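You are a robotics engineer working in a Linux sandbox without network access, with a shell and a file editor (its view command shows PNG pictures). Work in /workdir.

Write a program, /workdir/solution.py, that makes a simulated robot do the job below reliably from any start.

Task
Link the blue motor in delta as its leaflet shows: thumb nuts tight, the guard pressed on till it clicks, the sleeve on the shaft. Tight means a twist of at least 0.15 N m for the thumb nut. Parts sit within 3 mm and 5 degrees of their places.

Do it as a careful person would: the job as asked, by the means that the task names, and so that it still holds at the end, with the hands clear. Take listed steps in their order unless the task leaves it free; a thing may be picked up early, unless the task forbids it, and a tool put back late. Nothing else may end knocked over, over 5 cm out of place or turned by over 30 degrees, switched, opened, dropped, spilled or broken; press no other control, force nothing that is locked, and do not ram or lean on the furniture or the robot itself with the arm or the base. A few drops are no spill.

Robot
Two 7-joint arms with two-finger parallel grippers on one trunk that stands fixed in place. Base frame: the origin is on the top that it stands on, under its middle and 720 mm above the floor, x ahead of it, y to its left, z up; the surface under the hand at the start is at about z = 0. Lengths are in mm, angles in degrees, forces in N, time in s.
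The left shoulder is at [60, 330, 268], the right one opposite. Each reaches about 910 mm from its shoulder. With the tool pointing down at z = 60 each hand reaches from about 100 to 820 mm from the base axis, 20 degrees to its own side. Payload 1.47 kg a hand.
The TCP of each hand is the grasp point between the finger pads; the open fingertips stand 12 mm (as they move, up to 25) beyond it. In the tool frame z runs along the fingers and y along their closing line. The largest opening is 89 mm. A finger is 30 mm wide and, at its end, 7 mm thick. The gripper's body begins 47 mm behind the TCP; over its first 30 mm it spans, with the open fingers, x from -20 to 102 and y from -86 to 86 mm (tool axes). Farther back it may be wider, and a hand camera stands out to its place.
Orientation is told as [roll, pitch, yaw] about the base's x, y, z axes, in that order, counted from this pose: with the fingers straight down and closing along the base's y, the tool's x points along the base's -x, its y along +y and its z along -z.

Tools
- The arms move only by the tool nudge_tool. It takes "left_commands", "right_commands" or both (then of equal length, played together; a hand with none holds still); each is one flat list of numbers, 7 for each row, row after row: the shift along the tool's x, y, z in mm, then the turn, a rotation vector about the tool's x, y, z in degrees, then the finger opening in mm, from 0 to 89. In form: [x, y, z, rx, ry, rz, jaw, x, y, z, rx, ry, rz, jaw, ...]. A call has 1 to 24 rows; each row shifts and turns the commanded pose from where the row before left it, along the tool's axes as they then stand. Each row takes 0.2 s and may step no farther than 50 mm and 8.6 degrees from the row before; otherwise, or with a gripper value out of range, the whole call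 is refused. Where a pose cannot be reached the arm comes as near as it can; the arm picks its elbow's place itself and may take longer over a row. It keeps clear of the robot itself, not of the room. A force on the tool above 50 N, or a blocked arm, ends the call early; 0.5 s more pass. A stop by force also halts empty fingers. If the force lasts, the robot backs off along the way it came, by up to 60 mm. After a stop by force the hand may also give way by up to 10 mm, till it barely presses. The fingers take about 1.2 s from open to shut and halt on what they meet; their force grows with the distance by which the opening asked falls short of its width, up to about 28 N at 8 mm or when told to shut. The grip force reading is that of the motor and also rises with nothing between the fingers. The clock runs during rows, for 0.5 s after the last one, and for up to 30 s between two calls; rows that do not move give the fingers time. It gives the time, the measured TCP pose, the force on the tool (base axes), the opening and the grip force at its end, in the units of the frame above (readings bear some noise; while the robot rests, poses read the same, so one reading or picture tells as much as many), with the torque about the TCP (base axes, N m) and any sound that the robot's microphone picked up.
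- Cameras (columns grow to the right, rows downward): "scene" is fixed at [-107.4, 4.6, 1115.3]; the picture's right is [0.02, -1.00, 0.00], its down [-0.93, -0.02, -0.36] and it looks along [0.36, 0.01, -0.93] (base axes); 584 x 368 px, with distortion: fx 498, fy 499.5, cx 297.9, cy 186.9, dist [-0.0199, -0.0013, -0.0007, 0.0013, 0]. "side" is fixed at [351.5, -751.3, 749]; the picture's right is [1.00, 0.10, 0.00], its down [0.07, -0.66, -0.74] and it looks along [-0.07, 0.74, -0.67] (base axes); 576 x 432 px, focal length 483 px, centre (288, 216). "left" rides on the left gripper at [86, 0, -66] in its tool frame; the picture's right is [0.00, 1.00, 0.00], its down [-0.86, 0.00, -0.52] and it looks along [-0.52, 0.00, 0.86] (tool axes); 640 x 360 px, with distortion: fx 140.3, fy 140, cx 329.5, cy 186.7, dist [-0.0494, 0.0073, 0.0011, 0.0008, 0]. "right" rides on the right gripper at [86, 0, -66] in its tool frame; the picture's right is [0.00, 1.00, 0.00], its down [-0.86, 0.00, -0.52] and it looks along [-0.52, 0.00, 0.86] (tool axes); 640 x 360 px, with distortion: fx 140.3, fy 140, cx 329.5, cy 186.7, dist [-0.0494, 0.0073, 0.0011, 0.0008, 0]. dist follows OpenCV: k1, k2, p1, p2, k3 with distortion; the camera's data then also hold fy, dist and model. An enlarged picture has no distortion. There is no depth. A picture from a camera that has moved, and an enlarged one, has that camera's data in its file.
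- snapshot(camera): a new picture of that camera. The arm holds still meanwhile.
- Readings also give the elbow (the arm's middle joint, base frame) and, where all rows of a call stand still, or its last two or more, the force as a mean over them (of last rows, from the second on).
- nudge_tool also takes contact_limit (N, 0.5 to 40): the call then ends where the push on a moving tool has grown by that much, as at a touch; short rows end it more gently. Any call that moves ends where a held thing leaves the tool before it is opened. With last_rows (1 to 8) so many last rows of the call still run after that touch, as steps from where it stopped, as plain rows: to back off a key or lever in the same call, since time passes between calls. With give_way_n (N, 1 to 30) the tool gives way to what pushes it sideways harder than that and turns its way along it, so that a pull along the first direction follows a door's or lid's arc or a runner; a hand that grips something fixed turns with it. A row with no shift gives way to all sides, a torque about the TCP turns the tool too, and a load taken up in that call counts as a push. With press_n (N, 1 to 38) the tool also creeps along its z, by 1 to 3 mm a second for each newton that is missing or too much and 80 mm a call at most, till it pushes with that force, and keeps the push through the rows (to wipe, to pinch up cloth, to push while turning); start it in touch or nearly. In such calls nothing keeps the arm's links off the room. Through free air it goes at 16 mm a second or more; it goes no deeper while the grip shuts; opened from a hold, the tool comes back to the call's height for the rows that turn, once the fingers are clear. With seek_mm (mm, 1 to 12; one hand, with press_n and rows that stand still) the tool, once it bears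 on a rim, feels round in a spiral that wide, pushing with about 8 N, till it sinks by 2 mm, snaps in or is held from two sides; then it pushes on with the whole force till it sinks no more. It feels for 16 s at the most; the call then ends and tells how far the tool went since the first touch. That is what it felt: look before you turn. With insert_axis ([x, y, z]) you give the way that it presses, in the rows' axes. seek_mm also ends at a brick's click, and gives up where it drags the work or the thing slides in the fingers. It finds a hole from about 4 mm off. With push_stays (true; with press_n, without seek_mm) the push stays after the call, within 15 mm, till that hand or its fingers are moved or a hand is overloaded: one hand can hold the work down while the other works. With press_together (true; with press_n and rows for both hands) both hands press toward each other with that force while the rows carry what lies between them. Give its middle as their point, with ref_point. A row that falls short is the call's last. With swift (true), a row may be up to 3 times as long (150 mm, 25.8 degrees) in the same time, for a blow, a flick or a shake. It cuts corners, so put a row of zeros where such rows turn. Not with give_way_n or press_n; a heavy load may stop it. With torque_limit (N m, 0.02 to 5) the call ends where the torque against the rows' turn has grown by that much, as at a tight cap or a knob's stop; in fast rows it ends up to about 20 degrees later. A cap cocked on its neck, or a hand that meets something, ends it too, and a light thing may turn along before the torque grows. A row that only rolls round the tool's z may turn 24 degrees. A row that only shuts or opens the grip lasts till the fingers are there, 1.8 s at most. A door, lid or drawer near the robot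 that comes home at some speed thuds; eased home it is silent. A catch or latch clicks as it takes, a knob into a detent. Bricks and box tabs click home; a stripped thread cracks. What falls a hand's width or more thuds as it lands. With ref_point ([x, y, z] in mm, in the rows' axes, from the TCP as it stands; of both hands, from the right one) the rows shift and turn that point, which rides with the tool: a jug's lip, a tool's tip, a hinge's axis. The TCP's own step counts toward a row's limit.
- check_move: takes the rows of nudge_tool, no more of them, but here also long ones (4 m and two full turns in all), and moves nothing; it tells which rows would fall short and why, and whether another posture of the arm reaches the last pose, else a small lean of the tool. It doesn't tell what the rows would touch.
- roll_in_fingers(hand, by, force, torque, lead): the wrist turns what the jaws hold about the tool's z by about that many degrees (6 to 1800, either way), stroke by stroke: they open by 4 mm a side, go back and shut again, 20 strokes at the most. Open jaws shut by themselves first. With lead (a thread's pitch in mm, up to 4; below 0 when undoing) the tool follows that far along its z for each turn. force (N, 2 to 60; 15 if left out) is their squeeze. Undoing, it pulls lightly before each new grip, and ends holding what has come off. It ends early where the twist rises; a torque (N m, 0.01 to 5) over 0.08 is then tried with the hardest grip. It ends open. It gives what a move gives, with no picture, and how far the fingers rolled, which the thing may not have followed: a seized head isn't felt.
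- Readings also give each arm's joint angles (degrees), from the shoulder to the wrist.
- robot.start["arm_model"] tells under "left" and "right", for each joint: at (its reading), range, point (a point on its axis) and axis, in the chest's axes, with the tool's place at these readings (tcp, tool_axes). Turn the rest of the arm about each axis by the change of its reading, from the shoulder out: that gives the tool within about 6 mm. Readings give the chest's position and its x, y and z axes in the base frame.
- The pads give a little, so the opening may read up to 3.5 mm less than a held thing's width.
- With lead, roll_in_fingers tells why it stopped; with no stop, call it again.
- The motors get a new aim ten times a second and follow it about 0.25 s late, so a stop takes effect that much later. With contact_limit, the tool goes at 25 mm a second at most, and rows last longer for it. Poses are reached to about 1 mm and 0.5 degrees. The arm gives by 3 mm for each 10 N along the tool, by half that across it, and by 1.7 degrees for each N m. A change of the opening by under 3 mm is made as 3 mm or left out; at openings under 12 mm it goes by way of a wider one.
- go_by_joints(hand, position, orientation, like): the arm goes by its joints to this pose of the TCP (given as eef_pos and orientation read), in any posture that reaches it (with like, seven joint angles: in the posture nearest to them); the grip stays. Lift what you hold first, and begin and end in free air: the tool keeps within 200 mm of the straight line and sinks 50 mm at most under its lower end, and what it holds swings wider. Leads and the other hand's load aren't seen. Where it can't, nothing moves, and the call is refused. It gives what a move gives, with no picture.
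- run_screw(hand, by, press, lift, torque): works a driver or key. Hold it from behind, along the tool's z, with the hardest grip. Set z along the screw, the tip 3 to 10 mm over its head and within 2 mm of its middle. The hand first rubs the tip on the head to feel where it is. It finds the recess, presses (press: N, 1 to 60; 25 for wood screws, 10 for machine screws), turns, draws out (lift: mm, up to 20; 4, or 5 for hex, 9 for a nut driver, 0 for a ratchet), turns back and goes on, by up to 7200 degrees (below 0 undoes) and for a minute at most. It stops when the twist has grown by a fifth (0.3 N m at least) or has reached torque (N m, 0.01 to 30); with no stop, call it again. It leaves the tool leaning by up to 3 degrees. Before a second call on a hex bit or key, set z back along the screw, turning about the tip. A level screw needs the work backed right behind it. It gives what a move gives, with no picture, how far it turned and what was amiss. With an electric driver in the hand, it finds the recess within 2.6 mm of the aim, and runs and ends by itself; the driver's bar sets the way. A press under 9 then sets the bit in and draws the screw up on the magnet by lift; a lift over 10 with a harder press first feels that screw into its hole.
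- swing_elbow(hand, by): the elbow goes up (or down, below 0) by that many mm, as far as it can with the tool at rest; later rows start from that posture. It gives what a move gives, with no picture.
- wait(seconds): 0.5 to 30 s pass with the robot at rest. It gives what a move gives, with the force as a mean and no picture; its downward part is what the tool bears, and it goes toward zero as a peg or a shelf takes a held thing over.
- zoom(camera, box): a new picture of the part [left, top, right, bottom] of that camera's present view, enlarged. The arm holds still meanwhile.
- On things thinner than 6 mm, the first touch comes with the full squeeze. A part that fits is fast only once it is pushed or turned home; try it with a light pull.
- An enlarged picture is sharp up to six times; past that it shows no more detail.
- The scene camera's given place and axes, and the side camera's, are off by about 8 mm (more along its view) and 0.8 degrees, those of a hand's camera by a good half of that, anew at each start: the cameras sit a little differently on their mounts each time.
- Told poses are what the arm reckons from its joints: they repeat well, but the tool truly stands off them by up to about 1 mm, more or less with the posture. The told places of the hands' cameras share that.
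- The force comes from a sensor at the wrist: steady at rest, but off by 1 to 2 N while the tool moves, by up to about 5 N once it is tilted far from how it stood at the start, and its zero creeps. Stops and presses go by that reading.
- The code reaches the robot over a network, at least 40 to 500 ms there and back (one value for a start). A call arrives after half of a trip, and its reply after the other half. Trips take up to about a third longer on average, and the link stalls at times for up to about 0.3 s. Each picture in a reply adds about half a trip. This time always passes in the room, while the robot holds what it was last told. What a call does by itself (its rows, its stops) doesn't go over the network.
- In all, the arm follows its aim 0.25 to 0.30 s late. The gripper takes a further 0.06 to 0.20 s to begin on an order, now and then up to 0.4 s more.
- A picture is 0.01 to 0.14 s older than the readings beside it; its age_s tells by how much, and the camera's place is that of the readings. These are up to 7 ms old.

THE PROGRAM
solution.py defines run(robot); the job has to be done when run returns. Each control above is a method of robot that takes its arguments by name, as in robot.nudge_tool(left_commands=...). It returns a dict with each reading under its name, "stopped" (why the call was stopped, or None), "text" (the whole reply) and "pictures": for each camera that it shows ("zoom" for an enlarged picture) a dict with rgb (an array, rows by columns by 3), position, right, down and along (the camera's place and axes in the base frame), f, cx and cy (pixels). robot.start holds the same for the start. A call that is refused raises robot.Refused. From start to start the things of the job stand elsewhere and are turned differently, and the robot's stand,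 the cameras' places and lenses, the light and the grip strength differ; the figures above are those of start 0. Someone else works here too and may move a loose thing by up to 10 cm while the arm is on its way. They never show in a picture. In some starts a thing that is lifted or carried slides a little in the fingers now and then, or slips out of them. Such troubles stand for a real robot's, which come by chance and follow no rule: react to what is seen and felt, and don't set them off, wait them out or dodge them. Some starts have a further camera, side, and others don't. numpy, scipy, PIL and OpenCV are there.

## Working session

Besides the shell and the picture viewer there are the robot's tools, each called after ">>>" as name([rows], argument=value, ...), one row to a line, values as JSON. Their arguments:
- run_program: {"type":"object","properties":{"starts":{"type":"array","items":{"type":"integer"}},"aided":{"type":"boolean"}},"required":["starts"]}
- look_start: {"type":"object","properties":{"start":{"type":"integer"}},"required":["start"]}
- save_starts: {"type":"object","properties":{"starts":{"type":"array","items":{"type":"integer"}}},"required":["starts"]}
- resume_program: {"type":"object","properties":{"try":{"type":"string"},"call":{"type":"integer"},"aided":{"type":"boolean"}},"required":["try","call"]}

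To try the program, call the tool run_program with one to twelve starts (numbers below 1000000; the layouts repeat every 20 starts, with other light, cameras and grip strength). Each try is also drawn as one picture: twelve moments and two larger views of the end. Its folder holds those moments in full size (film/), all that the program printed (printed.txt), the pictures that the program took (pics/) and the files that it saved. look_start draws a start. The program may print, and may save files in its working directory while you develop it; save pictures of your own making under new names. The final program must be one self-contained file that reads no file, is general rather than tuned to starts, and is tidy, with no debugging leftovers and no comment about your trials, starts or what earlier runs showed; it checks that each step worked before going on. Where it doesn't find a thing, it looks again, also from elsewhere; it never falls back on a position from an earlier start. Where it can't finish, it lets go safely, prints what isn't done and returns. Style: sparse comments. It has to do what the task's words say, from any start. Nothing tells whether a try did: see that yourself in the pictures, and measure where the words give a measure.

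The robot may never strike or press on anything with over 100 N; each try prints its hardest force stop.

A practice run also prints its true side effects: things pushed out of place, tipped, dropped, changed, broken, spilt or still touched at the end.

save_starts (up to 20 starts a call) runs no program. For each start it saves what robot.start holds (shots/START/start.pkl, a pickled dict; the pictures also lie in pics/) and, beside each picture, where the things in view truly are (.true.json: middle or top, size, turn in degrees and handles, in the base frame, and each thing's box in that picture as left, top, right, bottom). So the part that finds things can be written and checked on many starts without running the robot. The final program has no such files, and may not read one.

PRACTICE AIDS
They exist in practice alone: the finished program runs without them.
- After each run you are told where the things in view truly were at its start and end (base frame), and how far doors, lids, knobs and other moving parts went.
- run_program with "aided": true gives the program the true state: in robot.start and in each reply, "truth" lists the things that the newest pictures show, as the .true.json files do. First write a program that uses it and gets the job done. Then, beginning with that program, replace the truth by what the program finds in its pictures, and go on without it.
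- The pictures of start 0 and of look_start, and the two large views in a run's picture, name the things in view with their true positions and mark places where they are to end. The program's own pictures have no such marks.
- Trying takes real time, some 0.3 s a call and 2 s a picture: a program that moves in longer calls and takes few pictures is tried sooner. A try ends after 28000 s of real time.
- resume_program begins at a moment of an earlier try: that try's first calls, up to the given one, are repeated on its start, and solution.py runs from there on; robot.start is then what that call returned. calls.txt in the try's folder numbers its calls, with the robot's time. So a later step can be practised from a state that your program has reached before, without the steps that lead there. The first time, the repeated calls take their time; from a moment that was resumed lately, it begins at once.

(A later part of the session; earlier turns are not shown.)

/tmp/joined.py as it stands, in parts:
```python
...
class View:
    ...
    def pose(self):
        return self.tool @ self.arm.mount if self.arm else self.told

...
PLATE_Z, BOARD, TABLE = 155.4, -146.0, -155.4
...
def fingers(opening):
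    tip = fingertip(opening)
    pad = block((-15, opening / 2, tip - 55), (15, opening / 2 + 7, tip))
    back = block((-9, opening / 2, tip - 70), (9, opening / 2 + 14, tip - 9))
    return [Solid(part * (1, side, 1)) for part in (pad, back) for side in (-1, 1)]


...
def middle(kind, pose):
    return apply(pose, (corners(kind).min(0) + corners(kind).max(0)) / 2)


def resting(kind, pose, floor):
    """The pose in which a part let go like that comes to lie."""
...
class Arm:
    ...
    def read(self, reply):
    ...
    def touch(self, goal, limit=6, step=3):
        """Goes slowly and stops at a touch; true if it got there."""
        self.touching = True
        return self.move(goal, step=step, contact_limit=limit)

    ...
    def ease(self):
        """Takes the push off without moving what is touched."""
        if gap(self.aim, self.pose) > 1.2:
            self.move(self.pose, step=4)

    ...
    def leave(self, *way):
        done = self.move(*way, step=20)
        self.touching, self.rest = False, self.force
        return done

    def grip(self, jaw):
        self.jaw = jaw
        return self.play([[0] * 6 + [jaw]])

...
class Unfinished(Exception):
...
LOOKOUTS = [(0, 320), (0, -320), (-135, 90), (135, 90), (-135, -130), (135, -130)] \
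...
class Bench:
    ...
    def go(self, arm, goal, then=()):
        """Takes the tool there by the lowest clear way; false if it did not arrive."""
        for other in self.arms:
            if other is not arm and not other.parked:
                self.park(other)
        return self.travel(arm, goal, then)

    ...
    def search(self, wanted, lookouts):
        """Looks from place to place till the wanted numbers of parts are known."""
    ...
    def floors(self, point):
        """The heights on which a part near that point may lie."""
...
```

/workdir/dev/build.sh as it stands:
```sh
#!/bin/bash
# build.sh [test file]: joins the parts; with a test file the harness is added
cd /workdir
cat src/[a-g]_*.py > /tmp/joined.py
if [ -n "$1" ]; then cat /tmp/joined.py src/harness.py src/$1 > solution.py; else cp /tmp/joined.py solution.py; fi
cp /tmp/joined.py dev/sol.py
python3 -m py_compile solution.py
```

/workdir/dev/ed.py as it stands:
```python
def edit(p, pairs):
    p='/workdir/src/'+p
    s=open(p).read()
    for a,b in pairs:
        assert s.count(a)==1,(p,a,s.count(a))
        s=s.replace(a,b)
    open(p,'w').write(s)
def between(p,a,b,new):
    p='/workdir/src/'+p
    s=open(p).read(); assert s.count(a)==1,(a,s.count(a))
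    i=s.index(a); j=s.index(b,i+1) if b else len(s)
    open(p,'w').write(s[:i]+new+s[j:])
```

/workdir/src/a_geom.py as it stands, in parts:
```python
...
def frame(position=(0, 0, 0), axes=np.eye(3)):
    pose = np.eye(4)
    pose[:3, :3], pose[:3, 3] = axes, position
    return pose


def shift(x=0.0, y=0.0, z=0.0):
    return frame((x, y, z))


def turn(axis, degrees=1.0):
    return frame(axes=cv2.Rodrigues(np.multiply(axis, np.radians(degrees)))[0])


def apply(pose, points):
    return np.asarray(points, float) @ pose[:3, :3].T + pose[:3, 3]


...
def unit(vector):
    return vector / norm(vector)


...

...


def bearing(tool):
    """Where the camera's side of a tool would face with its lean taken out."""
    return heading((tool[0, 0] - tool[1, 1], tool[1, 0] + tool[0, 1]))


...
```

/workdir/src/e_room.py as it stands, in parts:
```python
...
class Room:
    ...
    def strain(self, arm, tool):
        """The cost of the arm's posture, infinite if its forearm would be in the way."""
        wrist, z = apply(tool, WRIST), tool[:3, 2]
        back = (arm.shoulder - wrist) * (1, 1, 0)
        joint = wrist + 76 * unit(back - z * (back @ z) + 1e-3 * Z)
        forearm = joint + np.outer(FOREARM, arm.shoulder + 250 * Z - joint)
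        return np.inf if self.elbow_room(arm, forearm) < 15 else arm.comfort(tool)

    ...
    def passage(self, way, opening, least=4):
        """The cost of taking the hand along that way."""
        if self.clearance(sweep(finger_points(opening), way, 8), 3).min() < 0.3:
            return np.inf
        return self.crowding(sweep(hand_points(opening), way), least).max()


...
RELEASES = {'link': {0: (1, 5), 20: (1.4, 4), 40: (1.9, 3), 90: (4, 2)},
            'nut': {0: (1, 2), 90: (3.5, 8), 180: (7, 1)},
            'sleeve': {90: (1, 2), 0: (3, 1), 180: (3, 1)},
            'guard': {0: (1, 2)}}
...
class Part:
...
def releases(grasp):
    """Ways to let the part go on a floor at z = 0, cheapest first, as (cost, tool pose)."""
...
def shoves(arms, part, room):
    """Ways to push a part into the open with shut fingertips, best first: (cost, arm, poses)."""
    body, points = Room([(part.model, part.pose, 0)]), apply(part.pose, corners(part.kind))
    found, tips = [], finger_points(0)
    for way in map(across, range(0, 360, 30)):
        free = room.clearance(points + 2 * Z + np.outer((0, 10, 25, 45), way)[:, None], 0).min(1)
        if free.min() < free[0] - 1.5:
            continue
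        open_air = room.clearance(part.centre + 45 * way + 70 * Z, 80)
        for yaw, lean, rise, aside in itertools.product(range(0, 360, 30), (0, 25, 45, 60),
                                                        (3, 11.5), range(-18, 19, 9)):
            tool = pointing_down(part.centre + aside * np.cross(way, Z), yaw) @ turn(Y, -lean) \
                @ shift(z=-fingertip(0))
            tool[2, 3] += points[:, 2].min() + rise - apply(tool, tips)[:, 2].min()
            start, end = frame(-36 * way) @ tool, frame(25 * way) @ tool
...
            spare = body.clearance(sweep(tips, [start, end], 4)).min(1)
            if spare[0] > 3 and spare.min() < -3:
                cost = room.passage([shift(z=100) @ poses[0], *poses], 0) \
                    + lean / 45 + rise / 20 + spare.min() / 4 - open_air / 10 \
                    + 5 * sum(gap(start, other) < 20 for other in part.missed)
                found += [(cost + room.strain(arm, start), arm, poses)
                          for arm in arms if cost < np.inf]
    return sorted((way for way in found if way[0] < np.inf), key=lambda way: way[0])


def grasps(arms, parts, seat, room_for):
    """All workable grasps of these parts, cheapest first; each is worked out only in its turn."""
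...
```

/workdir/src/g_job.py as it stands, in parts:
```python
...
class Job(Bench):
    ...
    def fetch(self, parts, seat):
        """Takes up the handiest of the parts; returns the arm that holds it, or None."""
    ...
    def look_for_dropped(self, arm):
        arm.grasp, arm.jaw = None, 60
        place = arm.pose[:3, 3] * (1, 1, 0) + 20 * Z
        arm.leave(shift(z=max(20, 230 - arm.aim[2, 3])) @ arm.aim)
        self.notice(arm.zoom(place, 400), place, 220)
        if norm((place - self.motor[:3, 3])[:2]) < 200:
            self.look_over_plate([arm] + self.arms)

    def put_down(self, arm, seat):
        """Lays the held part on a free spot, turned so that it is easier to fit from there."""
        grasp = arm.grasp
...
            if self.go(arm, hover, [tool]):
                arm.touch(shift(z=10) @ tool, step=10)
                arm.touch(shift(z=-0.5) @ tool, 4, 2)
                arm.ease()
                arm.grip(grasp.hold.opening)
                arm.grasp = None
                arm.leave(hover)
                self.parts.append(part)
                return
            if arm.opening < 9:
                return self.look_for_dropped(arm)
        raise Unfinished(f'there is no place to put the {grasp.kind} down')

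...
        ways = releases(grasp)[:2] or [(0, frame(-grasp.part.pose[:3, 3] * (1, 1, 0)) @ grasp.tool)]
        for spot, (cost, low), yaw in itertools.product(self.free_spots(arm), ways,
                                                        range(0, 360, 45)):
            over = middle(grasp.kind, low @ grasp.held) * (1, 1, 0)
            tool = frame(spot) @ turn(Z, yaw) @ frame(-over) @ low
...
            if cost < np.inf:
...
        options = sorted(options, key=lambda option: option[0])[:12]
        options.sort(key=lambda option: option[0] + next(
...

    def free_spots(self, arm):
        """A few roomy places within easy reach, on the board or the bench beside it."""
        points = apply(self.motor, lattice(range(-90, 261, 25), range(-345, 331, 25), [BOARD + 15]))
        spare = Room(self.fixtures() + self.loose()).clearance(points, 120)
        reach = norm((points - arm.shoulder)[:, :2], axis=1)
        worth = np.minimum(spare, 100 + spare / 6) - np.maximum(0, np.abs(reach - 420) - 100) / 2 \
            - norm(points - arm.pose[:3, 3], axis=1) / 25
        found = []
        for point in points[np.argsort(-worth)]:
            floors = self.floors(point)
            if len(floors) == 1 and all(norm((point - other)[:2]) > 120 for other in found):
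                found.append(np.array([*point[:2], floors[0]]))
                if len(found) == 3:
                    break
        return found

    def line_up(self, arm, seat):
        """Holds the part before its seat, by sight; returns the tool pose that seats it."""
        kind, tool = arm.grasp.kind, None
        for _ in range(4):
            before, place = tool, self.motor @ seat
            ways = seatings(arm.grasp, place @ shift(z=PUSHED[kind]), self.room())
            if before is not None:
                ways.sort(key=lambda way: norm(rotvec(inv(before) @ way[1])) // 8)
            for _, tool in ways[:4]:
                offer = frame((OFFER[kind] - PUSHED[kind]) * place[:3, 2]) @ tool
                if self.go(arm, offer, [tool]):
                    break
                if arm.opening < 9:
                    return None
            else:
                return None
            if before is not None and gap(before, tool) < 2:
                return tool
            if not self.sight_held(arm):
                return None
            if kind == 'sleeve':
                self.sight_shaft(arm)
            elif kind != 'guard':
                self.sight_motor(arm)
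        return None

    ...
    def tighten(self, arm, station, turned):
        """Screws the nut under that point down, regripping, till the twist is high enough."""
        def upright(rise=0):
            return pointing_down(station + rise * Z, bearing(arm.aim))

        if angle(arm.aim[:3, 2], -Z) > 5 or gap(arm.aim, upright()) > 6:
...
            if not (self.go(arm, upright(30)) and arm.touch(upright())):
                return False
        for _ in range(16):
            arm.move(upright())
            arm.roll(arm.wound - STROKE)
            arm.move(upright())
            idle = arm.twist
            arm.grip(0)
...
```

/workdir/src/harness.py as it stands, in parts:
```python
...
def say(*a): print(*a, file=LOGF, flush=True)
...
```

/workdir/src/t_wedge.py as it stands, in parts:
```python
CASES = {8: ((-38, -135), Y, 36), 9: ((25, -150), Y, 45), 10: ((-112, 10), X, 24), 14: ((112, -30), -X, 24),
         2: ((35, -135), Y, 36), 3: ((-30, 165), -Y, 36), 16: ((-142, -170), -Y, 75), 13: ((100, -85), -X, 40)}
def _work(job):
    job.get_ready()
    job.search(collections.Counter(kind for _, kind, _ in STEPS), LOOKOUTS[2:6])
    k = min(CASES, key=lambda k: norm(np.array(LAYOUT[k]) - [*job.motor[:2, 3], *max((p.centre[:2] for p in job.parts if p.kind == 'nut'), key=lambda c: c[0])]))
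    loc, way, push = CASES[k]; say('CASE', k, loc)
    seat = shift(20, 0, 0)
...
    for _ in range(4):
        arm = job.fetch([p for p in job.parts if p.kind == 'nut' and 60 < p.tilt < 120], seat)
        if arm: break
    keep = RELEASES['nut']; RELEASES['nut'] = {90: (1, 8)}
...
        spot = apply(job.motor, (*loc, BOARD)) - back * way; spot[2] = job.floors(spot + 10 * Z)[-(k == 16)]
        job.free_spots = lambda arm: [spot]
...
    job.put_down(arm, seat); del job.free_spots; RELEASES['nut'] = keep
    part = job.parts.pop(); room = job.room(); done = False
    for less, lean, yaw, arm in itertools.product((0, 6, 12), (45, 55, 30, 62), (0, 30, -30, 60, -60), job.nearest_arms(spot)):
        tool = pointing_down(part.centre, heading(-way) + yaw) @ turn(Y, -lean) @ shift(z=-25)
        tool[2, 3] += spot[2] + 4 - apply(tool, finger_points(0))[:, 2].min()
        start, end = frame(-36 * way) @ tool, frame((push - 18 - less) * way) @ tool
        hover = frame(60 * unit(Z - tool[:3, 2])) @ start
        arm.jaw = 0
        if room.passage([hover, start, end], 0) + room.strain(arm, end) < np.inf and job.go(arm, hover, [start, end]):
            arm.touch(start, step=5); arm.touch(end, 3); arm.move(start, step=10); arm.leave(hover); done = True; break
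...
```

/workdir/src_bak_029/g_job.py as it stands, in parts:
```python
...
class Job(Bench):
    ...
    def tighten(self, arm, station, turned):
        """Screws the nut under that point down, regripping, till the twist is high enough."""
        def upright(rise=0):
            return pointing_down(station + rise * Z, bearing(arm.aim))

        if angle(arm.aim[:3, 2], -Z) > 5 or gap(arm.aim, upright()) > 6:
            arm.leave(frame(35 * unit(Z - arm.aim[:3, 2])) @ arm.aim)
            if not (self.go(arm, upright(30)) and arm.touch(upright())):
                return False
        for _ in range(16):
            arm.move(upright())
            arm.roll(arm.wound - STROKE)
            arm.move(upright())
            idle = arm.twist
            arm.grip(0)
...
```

>>> run_program(starts=[8,9,10,14,2,3,16,13], aided=true)

```text
start 8: the program ran to its end; ended at 186 s after 168 calls; force stops 0; side effects: mt nut2 is still touched; picture: runs/030_start8/film.png
truly, at the start (base frame, mm): blue strap link middle [254.0, 360.0, 15.0], turned -169.0 degrees; blue strap link middle [217.0, 229.0, 15.0], turned 7.0 degrees; blue strap link middle [196.0, 285.0, 15.0], turned -90.0 degrees; shaft sleeve middle [196.0, -263.0, 21.0], turned 88.0 degrees; thumb nut middle [371.0, -353.0, 21.0], turned -43.0 degrees; thumb nut middle [288.0, -399.0, 10.0], turned -9.0 degrees; thumb nut middle [241.0, -395.0, 10.0], turned -2.0 degrees; thumb nut middle [293.0, -165.0, 21.0], turned 144.0 degrees; thumb nut middle [325.0, -331.0, 21.0], turned -91.0 degrees; thumb nut middle [279.0, -249.0, 21.0], turned -70.0 degrees; clear guard middle [310.0, 235.0, 39.0], turned -90.0 degrees; blue motor middle [253.0, 2.0, 89.0], turned -90.0 degrees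; motor leaflet middle [516.0, 22.0, 133.0], turned -86.0 degrees; motor kit board middle [258.0, 0.0, 7.0], turned -90.0 degrees
truly, at the end (base frame, mm): blue strap link middle [254.0, 360.0, 15.0], turned -169.0 degrees; blue strap link middle [217.0, 229.0, 15.0], turned 7.0 degrees; blue strap link middle [196.0, 285.0, 15.0], turned -90.0 degrees; shaft sleeve middle [196.0, -263.0, 21.0], turned 88.0 degrees; thumb nut middle [371.0, -353.0, 21.0], turned -43.0 degrees; thumb nut middle [288.0, -399.0, 10.0], turned -9.0 degrees; thumb nut middle [214.0, -178.0, 98.0], turned -97.0 degrees; thumb nut middle [293.0, -165.0, 21.0], turned 144.0 degrees; thumb nut middle [325.0, -331.0, 21.0], turned -91.0 degrees; thumb nut middle [279.0, -249.0, 21.0], turned -70.0 degrees; clear guard middle [310.0, 235.0, 39.0], turned -90.0 degrees; blue motor middle [253.0, 2.0, 89.0], turned -90.0 degrees; motor kit board middle [258.0, 0.0, 7.0], turned -90.0 degrees; motor leaflet middle [516.0, 22.0, 133.0], turned -86.0 degrees
Stopped: there is no place to put the nut down
Stopped: there is no place to put the nut down
Not done: link 1, link 2, link 3, thumb nut 1, thumb nut 2, thumb nut 3, thumb nut 4, thumb nut 5, thumb nut 6, guard, shaft sleeve

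start 9: the program ran to its end; ended at 411 s after 244 calls; force stops 0; side effects: none; picture: runs/030_start9/film.png
truly, at the start (base frame, mm): blue strap link middle [218.0, 287.0, 15.0], turned -1.0 degrees; blue strap link middle [129.0, 23.0, 15.0], turned -13.0 degrees; blue strap link middle [196.0, 235.0, 15.0], turned -90.0 degrees; shaft sleeve middle [196.0, -313.0, 21.0], turned 88.0 degrees; thumb nut middle [144.0, -146.0, 21.0], turned 173.0 degrees; thumb nut middle [237.0, -400.0, 21.0], turned -89.0 degrees; thumb nut middle [147.0, -201.0, 21.0], turned -43.0 degrees; thumb nut middle [419.0, 54.0, 10.0], turned -95.0 degrees; thumb nut middle [218.0, -200.0, 21.0], turned 144.0 degrees; thumb nut middle [270.0, -232.0, 21.0], turned -153.0 degrees; clear guard middle [323.0, 214.0, 39.0], turned 5.0 degrees; blue motor middle [253.0, -48.0, 89.0], turned -90.0 degrees; motor leaflet middle [528.0, -50.0, 133.0], turned -90.0 degrees; motor kit board middle [258.0, -50.0, 7.0], turned -90.0 degrees
truly, at the end (base frame, mm): blue strap link middle [218.0, 287.0, 15.0], turned -2.0 degrees; blue strap link middle [129.0, 23.0, 15.0], turned -13.0 degrees; blue strap link middle [196.0, 235.0, 15.0], turned -90.0 degrees; shaft sleeve middle [196.0, -313.0, 21.0], turned 81.0 degrees; thumb nut middle [144.0, -146.0, 21.0], turned 173.0 degrees; thumb nut middle [237.0, -400.0, 21.0], turned -89.0 degrees; thumb nut middle [147.0, -201.0, 21.0], turned -43.0 degrees; thumb nut middle [273.0, -40.0, 174.0], turned 112.0 degrees; thumb nut middle [218.0, -200.0, 21.0], turned 144.0 degrees; thumb nut middle [270.0, -232.0, 21.0], turned -154.0 degrees; clear guard middle [323.0, 214.0, 39.0], turned 5.0 degrees
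case 9 recovered True
Not done: link 1, link 2, link 3, thumb nut 1, thumb nut 2, thumb nut 3, thumb nut 4, thumb nut 5, thumb nut 6, guard, shaft sleeve

start 10: the program ran to its end; ended at 161 s after 147 calls; force stops 0; side effects: mt nut5 is still touched; picture: runs/030_start10/film.png
truly, at the start (base frame, mm): blue strap link middle [217.0, 231.0, 15.0], turned -73.0 degrees; blue strap link middle [142.0, 111.0, 15.0], turned 166.0 degrees; blue strap link middle [196.0, 285.0, 15.0], turned -90.0 degrees; shaft sleeve middle [196.0, -263.0, 21.0], turned 88.0 degrees; thumb nut middle [227.0, -158.0, 21.0], turned 113.0 degrees; thumb nut middle [226.0, -381.0, 12.0], turned -142.0 degrees; thumb nut middle [180.0, -149.0, 21.0], turned -179.0 degrees; thumb nut middle [350.0, 43.0, 21.0], turned -54.0 degrees; thumb nut middle [302.0, -314.0, 21.0], turned 88.0 degrees; thumb nut middle [408.0, -390.0, 10.0], turned 45.0 degrees; clear guard middle [317.0, 282.0, 39.0], turned -93.0 degrees; motor leaflet middle [527.0, -26.0, 133.0], turned -90.0 degrees; blue motor middle [253.0, 2.0, 89.0], turned -90.0 degrees; motor kit board middle [258.0, 0.0, 7.0], turned -90.0 degrees
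truly, at the end (base frame, mm): blue strap link middle [217.0, 231.0, 15.0], turned -73.0 degrees; blue strap link middle [142.0, 111.0, 15.0], turned 166.0 degrees; blue strap link middle [196.0, 285.0, 15.0], turned -90.0 degrees; shaft sleeve middle [196.0, -263.0, 21.0], turned 88.0 degrees; thumb nut middle [227.0, -158.0, 21.0], turned 113.0 degrees; thumb nut middle [226.0, -381.0, 12.0], turned -142.0 degrees; thumb nut middle [180.0, -149.0, 21.0], turned -179.0 degrees; thumb nut middle [350.0, 43.0, 21.0], turned -54.0 degrees; thumb nut middle [302.0, -314.0, 21.0], turned 88.0 degrees; thumb nut middle [408.0, -390.0, 69.0], turned 46.0 degrees; clear guard middle [317.0, 282.0, 39.0], turned -93.0 degrees; motor leaflet middle [527.0, -26.0, 133.0], turned -90.0 degrees; motor kit board middle [258.0, 0.0, 7.0], turned -90.0 degrees; blue motor middle [253.0, 2.0, 89.0], turned -90.0 degrees
Stopped: there is no place to put the nut down
Stopped: there is no place to put the nut down
Not done: link 1, link 2, link 3, thumb nut 1, thumb nut 2, thumb nut 3, thumb nut 4, thumb nut 5, thumb nut 6, guard, shaft sleeve

start 14: the program ran to its end; ended at 194 s after 138 calls; force stops 0; side effects: mt nut3 is still touched; picture: runs/030_start14/film.png
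truly, at the start (base frame, mm): blue strap link middle [361.0, -43.0, 15.0], turned 112.0 degrees; blue strap link middle [316.0, 173.0, 14.0], turned 1.0 degrees; blue strap link middle [303.0, 109.0, 15.0], turned -112.0 degrees; shaft sleeve middle [296.0, -462.0, 21.0], turned 87.0 degrees; thumb nut middle [333.0, -424.0, 21.0], turned 163.0 degrees; thumb nut middle [458.0, -490.0, 21.0], turned -13.0 degrees; thumb nut middle [255.0, -273.0, 21.0], turned -153.0 degrees; thumb nut middle [511.0, -152.0, 10.0], turned -73.0 degrees; thumb nut middle [256.0, -350.0, 21.0], turned 93.0 degrees; thumb nut middle [329.0, -568.0, 21.0], turned 98.0 degrees; clear guard middle [437.0, 122.0, 39.0], turned 138.0 degrees; blue motor middle [353.0, -198.0, 89.0], turned -90.0 degrees; motor kit board middle [358.0, -200.0, 7.0], turned -90.0 degrees
truly, at the end (base frame, mm): blue strap link middle [361.0, -43.0, 15.0], turned 112.0 degrees; blue strap link middle [316.0, 173.0, 14.0], turned 1.0 degrees; blue strap link middle [303.0, 109.0, 15.0], turned -112.0 degrees; shaft sleeve middle [296.0, -462.0, 21.0], turned 87.0 degrees; thumb nut middle [333.0, -424.0, 21.0], turned 163.0 degrees; thumb nut middle [458.0, -490.0, 21.0], turned -13.0 degrees; thumb nut middle [255.0, -273.0, 21.0], turned -153.0 degrees; thumb nut middle [503.0, -154.0, 69.0], turned -77.0 degrees; thumb nut middle [256.0, -350.0, 21.0], turned 93.0 degrees; thumb nut middle [329.0, -568.0, 21.0], turned 98.0 degrees; clear guard middle [437.0, 122.0, 39.0], turned 138.0 degrees; motor leaflet middle [624.0, -225.0, 133.0], turned -88.0 degrees; blue motor middle [353.0, -198.0, 89.0], turned -90.0 degrees; motor kit board middle [358.0, -200.0, 7.0], turned -90.0 degrees
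Stopped: there is no place to put the nut down
Stopped: there is no place to put the nut down
Not done: link 1, link 2, link 3, thumb nut 1, thumb nut 2, thumb nut 3, thumb nut 4, thumb nut 5, thumb nut 6, guard, shaft sleeve

start 2: the program ran to its end; ended at 154 s after 142 calls; force stops 0; side effects: mt nut1 is still touched; picture: runs/030_start2/film.png
truly, at the start (base frame, mm): blue strap link middle [235.0, -44.0, 15.0], turned 118.0 degrees; blue strap link middle [373.0, 278.0, 15.0], turned -96.0 degrees; blue strap link middle [296.0, 235.0, 15.0], turned -90.0 degrees; shaft sleeve middle [296.0, -312.0, 21.0], turned 86.0 degrees; thumb nut middle [250.0, -113.0, 21.0], turned 12.0 degrees; thumb nut middle [581.0, -289.0, 10.0], turned 53.0 degrees; thumb nut middle [419.0, -318.0, 21.0], turned 95.0 degrees; thumb nut middle [465.0, -65.0, 21.0], turned 155.0 degrees; thumb nut middle [374.0, -288.0, 21.0], turned 103.0 degrees; thumb nut middle [480.0, -397.0, 21.0], turned -16.0 degrees; clear guard middle [410.0, 185.0, 39.0], turned -90.0 degrees; blue motor middle [353.0, -48.0, 89.0], turned -90.0 degrees; spares board middle [422.0, -300.0, 705.0], turned -90.0 degrees; links middle [430.0, -222.0, 717.0], turned 0.0 degrees; motor leaflet middle [621.0, -7.0, 133.0], turned -87.0 degrees; motor kit board middle [358.0, -50.0, 7.0], turned -90.0 degrees
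truly, at the end (base frame, mm): blue strap link middle [235.0, -44.0, 15.0], turned 118.0 degrees; blue strap link middle [373.0, 278.0, 15.0], turned -96.0 degrees; blue strap link middle [296.0, 235.0, 15.0], turned -90.0 degrees; shaft sleeve middle [296.0, -312.0, 21.0], turned 86.0 degrees; thumb nut middle [250.0, -113.0, 21.0], turned 12.0 degrees; thumb nut middle [581.0, -290.0, 70.0], turned 53.0 degrees; thumb nut middle [419.0, -318.0, 21.0], turned 95.0 degrees; thumb nut middle [465.0, -65.0, 21.0], turned 155.0 degrees; thumb nut middle [374.0, -288.0, 21.0], turned 103.0 degrees; thumb nut middle [480.0, -397.0, 21.0], turned -16.0 degrees; clear guard middle [410.0, 185.0, 39.0], turned -90.0 degrees; motor leaflet middle [621.0, -7.0, 133.0], turned -87.0 degrees; motor kit board middle [358.0, -50.0, 7.0], turned -90.0 degrees; blue motor middle [353.0, -48.0, 89.0], turned -90.0 degrees
Stopped: there is no place to put the nut down
Stopped: there is no place to put the nut down
Not done: link 1, link 2, link 3, thumb nut 1, thumb nut 2, thumb nut 3, thumb nut 4, thumb nut 5, thumb nut 6, guard, shaft sleeve

start 3: the program crashed; ended at 205 s after 201 calls; force stops 0; side effects: none; picture: runs/030_start3/film.png
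truly, at the start (base frame, mm): blue strap link middle [237.0, 131.0, 15.0], turned -6.0 degrees; blue strap link middle [246.0, 40.0, 15.0], turned 17.0 degrees; blue strap link middle [296.0, 285.0, 15.0], turned -90.0 degrees; shaft sleeve middle [296.0, -263.0, 21.0], turned 87.0 degrees; thumb nut middle [249.0, -103.0, 21.0], turned 144.0 degrees; thumb nut middle [379.0, -212.0, 21.0], turned -14.0 degrees; thumb nut middle [445.0, -282.0, 21.0], turned -21.0 degrees; thumb nut middle [453.0, 113.0, 21.0], turned -28.0 degrees; thumb nut middle [324.0, -337.0, 21.0], turned -10.0 degrees; thumb nut middle [354.0, -427.0, 10.0], turned 68.0 degrees; clear guard middle [410.0, 235.0, 39.0], turned -90.0 degrees; blue motor middle [353.0, 2.0, 89.0], turned -90.0 degrees; spares board middle [422.0, -250.0, 705.0], turned -90.0 degrees; motor kit board middle [358.0, 0.0, 7.0], turned -90.0 degrees; links middle [430.0, -172.0, 717.0], turned 0.0 degrees; motor leaflet middle [626.0, -82.0, 133.0], turned -91.0 degrees
truly, at the end (base frame, mm): blue strap link middle [237.0, 131.0, 15.0], turned -6.0 degrees; blue strap link middle [246.0, 40.0, 15.0], turned 17.0 degrees; blue strap link middle [296.0, 285.0, 15.0], turned -90.0 degrees; shaft sleeve middle [296.0, -263.0, 21.0], turned 87.0 degrees; thumb nut middle [249.0, -103.0, 21.0], turned 144.0 degrees; thumb nut middle [379.0, -212.0, 21.0], turned -14.0 degrees; thumb nut middle [445.0, -282.0, 21.0], turned -21.0 degrees; thumb nut middle [453.0, 113.0, 21.0], turned -28.0 degrees; thumb nut middle [324.0, -337.0, 21.0], turned -10.0 degrees; thumb nut middle [354.0, -427.0, 10.0], turned 68.0 degrees; clear guard middle [410.0, 235.0, 39.0], turned -90.0 degrees; motor leaflet middle [626.0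, -82.0, 133.0], turned -91.0 degrees; blue motor middle [353.0, 2.0, 89.0], turned -90.0 degrees; motor kit board middle [358.0, 0.0, 7.0], turned -90.0 degrees
Traceback (most recent call last):
  File "solution.py", line 2004, in run
    try: _run(Spy(robot))
         ~~~~^^^^^^^^^^^^
  File "solution.py", line 1900, in run
    task()
    ~~~~^^
  File "solution.py", line 2018, in _work
    arm = job.fetch([p for p in job.parts if p.kind == 'nut' and 60 < p.tilt < 120], seat)
  File "solution.py", line 1572, in fetch
    if parts[0].failures and parts[0].centre[2] < 100:
       ~~~~~^^^
IndexError: list index out of range

start 16: the program ran to its end; ended at 156 s after 142 calls; force stops 0; side effects: mt nut2 is still touched; picture: runs/030_start16/film.png
truly, at the start (base frame, mm): blue strap link middle [144.0, 81.0, 15.0], turned 17.0 degrees; blue strap link middle [200.0, 193.0, 15.0], turned -149.0 degrees; blue strap link middle [199.0, 272.0, 15.0], turned 101.0 degrees; shaft sleeve middle [196.0, -263.0, 21.0], turned 87.0 degrees; thumb nut middle [115.0, -89.0, 12.0], turned 145.0 degrees; thumb nut middle [306.0, -271.0, 21.0], turned 149.0 degrees; thumb nut middle [419.0, -358.0, 10.0], turned 81.0 degrees; thumb nut middle [356.0, 65.0, 21.0], turned 17.0 degrees; thumb nut middle [354.0, -233.0, 21.0], turned 162.0 degrees; thumb nut middle [182.0, -169.0, 21.0], turned -97.0 degrees; clear guard middle [364.0, 317.0, 39.0], turned 43.0 degrees; blue motor middle [253.0, 2.0, 89.0], turned -90.0 degrees; motor leaflet middle [516.0, -1.0, 133.0], turned -91.0 degrees; motor kit board middle [258.0, 0.0, 7.0], turned -90.0 degrees; spares board middle [322.0, -250.0, 705.0], turned -90.0 degrees; links middle [330.0,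 -172.0, 717.0], turned 0.0 degrees
truly, at the end (base frame, mm): blue strap link middle [144.0, 81.0, 15.0], turned 17.0 degrees; blue strap link middle [200.0, 193.0, 15.0], turned -149.0 degrees; blue strap link middle [199.0, 272.0, 15.0], turned 101.0 degrees; shaft sleeve middle [196.0, -263.0, 21.0], turned 87.0 degrees; thumb nut middle [115.0, -89.0, 12.0], turned 145.0 degrees; thumb nut middle [306.0, -271.0, 21.0], turned 149.0 degrees; thumb nut middle [418.0, -358.0, 70.0], turned 81.0 degrees; thumb nut middle [356.0, 65.0, 21.0], turned 17.0 degrees; thumb nut middle [354.0, -233.0, 21.0], turned 162.0 degrees; thumb nut middle [182.0, -169.0, 21.0], turned -97.0 degrees; clear guard middle [364.0, 317.0, 39.0], turned 43.0 degrees; motor leaflet middle [516.0, -1.0, 133.0], turned -91.0 degrees; motor kit board middle [258.0, 0.0, 7.0], turned -90.0 degrees; blue motor middle [253.0, 2.0, 89.0], turned -90.0 degrees
Stopped: there is no place to put the nut down
Stopped: there is no place to put the nut down
Not done: link 1, link 2, link 3, thumb nut 1, thumb nut 2, thumb nut 3, thumb nut 4, thumb nut 5, thumb nut 6, guard, shaft sleeve

start 13: the program ran to its end; ended at 200 s after 191 calls; force stops 0; side effects: mt nut4 is still touched; picture: runs/030_start13/film.png
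truly, at the start (base frame, mm): blue strap link middle [140.0, 215.0, 15.0], turned 4.0 degrees; blue strap link middle [196.0, 335.0, 15.0], turned -90.0 degrees; blue strap link middle [184.0, 407.0, 15.0], turned -166.0 degrees; shaft sleeve middle [196.0, -163.0, 21.0], turned 88.0 degrees; thumb nut middle [138.0, 52.0, 21.0], turned -101.0 degrees; thumb nut middle [226.0, -93.0, 21.0], turned 159.0 degrees; thumb nut middle [342.0, -254.0, 21.0], turned -138.0 degrees; thumb nut middle [360.0, 36.0, 21.0], turned 79.0 degrees; thumb nut middle [100.0, -69.0, 10.0], turned 96.0 degrees; thumb nut middle [386.0, -231.0, 21.0], turned -16.0 degrees; clear guard middle [322.0, 346.0, 39.0], turned 73.0 degrees; motor leaflet middle [513.0, 138.0, 133.0], turned -91.0 degrees; blue motor middle [253.0, 102.0, 89.0], turned -90.0 degrees; links middle [330.0, -72.0, 717.0], turned 0.0 degrees; spares board middle [322.0, -150.0, 705.0], turned -90.0 degrees; motor kit board middle [258.0, 100.0, 7.0], turned -90.0 degrees
truly, at the end (base frame, mm): blue strap link middle [140.0, 215.0, 15.0], turned 4.0 degrees; blue strap link middle [196.0, 335.0, 15.0], turned -90.0 degrees; blue strap link middle [184.0, 407.0, 15.0], turned -166.0 degrees; shaft sleeve middle [196.0, -163.0, 21.0], turned 88.0 degrees; thumb nut middle [138.0, 52.0, 21.0], turned -101.0 degrees; thumb nut middle [226.0, -93.0, 21.0], turned 159.0 degrees; thumb nut middle [342.0, -254.0, 21.0], turned -138.0 degrees; thumb nut middle [360.0, 36.0, 21.0], turned 79.0 degrees; thumb nut middle [106.0, -69.0, 70.0], turned 96.0 degrees; thumb nut middle [386.0, -231.0, 21.0], turned -16.0 degrees; clear guard middle [322.0, 346.0, 39.0], turned 73.0 degrees; blue motor middle [253.0, 102.0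, 89.0], turned -90.0 degrees; motor kit board middle [258.0, 100.0, 7.0], turned -90.0 degrees; motor leaflet middle [513.0, 138.0, 133.0], turned -91.0 degrees
Stopped: there is no place to put the nut down
Stopped: there is no place to put the nut down
Not done: link 1, link 2, link 3, thumb nut 1, thumb nut 2, thumb nut 3, thumb nut 4, thumb nut 5, thumb nut 6, guard, shaft sleeve
```

```bash
cd /workdir/dev && dev=1 && python3 - <<'EOF'
from ed import *
between('g_job.py',"    def put_down(self, arm, seat):","    def free_spots(self, arm):",
'''    def put_down(self, arm, seat):
        """Lays the held part on a free spot, turned so that it is easier to fit from there."""
        grasp = arm.grasp
        for tool, part in self.lay_outs(arm, seat) + [(grasp.tool, grasp.part)]:
            hover = above(tool)
            if self.go(arm, hover, [tool]):
                arm.touch(shift(z=10) @ tool, step=10)
                arm.touch(shift(z=-0.5) @ tool, 4, 2)
                arm.ease()
                arm.grip(grasp.hold.opening)
                arm.grasp = None
                arm.leave(hover)
                self.parts.append(part)
                return
            if arm.opening < 9:
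                return self.look_for_dropped(arm)
        raise Unfinished(f'there is no place to put the {grasp.kind} down')

    def lay_outs(self, arm, seat):
        """Tool poses at which to let the held part go, the best first, each with how it then lies."""
        grasp, room, options = arm.grasp, self.room(), []
        ways = releases(grasp)[:2] or [(0, frame(-grasp.part.pose[:3, 3] * (1, 1, 0)) @ grasp.tool)]
        for spot, (cost, low), yaw in itertools.product(self.free_spots(arm), ways,
                                                        range(0, 360, 45)):
            over = middle(grasp.kind, low @ grasp.held) * (1, 1, 0)
            tool = frame(spot) @ turn(Z, yaw) @ frame(-over) @ low
            cost += room.strain(arm, tool) \\
                + room.passage([shift(z=1) @ tool, above(tool)], grasp.hold.opening)
            if cost < np.inf:
                lying = resting(grasp.kind, tool @ grasp.held, spot[2])
                options.append((cost, tool, Part(grasp.kind, lying)))
        options = sorted(options, key=lambda option: option[0])[:12]
        options.sort(key=lambda option: option[0] + next(
            grasps(self.arms, [option[2]], self.motor @ seat, self.room), [20])[0])
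        return [option[1:] for option in options]

''')
edit('a_geom.py',[("""def bearing(tool):""",'''def above(tool, distance=60):
    """The tool pose drawn back, midway between straight up and along its fingers."""
    return frame(distance * unit(Z - tool[:3, 2])) @ tool


def bearing(tool):''')])
edit('e_room.py',[("poses = [frame(60 * unit(Z - tool[:3, 2])) @ start, start, end]","poses = [above(start), start, end]")])
edit('g_job.py',[("arm.leave(frame(35 * unit(Z - arm.aim[:3, 2])) @ arm.aim)","arm.leave(above(arm.aim, 35))")])
s=open('../src/t_wedge.py').read()
a=s.index("    for _ in range(4):\n        arm = job.fetch"); b=s.index("    part = job.parts.pop()")
s=s[:a]+'''    job.search({'nut': 6}, LOOKOUTS[6:])
    for _ in range(4):
        arm = job.fetch([p for p in job.parts if p.kind == 'nut' and 60 < p.tilt < 120], seat)
        if arm: break
    keep = RELEASES['nut']; RELEASES['nut'] = {90: (1, 8)}
    for back in (0, 10, 20, 35, 50, 70):
        spot = apply(job.motor, (*loc, BOARD)) - back * way; spot[2] = job.floors(spot + 10 * Z)[0]
        job.free_spots = lambda arm: [spot]
        if job.lay_outs(arm, seat): break
    push += back; say('BACK', back)
    job.put_down(arm, seat); del job.free_spots; RELEASES['nut'] = keep
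'''+s[b:]
s=s.replace("16: ((-165, -250), X, 25), 13: ((100, -85), -X, 28)","16: ((-135, -150), -Y, 45), 13: ((100, -85), -X, 40)")
s=s.replace("spot[2] = job.floors(spot + 10 * Z)[0]","spot[2] = job.floors(spot + 10 * Z)[-(k == 16)]")
s=s.replace("16: ((-135, -150), -Y, 45)","16: ((-142, -170), -Y, 75)")
open('../src/t_wedge.py','w').write(s)
EOF
./build.sh t_wedge.py; grep -n "CASE\|PUSHED\|TRUTH\|WARN\|=====\|^pick" ../runs/030_start9/log.txt | cut -c1-220
```

```text
129:CASE 9 (25, -150)
138:pick right nut hold 0 [410.1  55.4  29.1] z[ 0.31 -0.03 -0.95] x-5.5
145:pick -> True
155:PUSHED False 12 62 -60
173:TRUTH [([144.0, -146.0, 21.0], 0), ([237.0, -400.0, 21.0], 0), ([147.0, -201.0, 21.0], 0), ([278.0, -190.0, 19.0], 90), ([218.0, -200.0, 21.0], 0), ([270.0, -232.0, 21.0], 0)]
174:attempt ======== link 1 t=259.8 real=376 cpu=80
183:pick right nut hold 0 [ 278.3 -189.3   40.1] z[-0.    0.21 -0.98] x-89.9
190:pick -> True
207:attempt ======== link 1 t=352.7 real=509 cpu=132
217:pick right nut hold 0 [ 337.3 -329.1   36.6] z[ 0.    0.85 -0.53] x89.9
224:pick -> True
```

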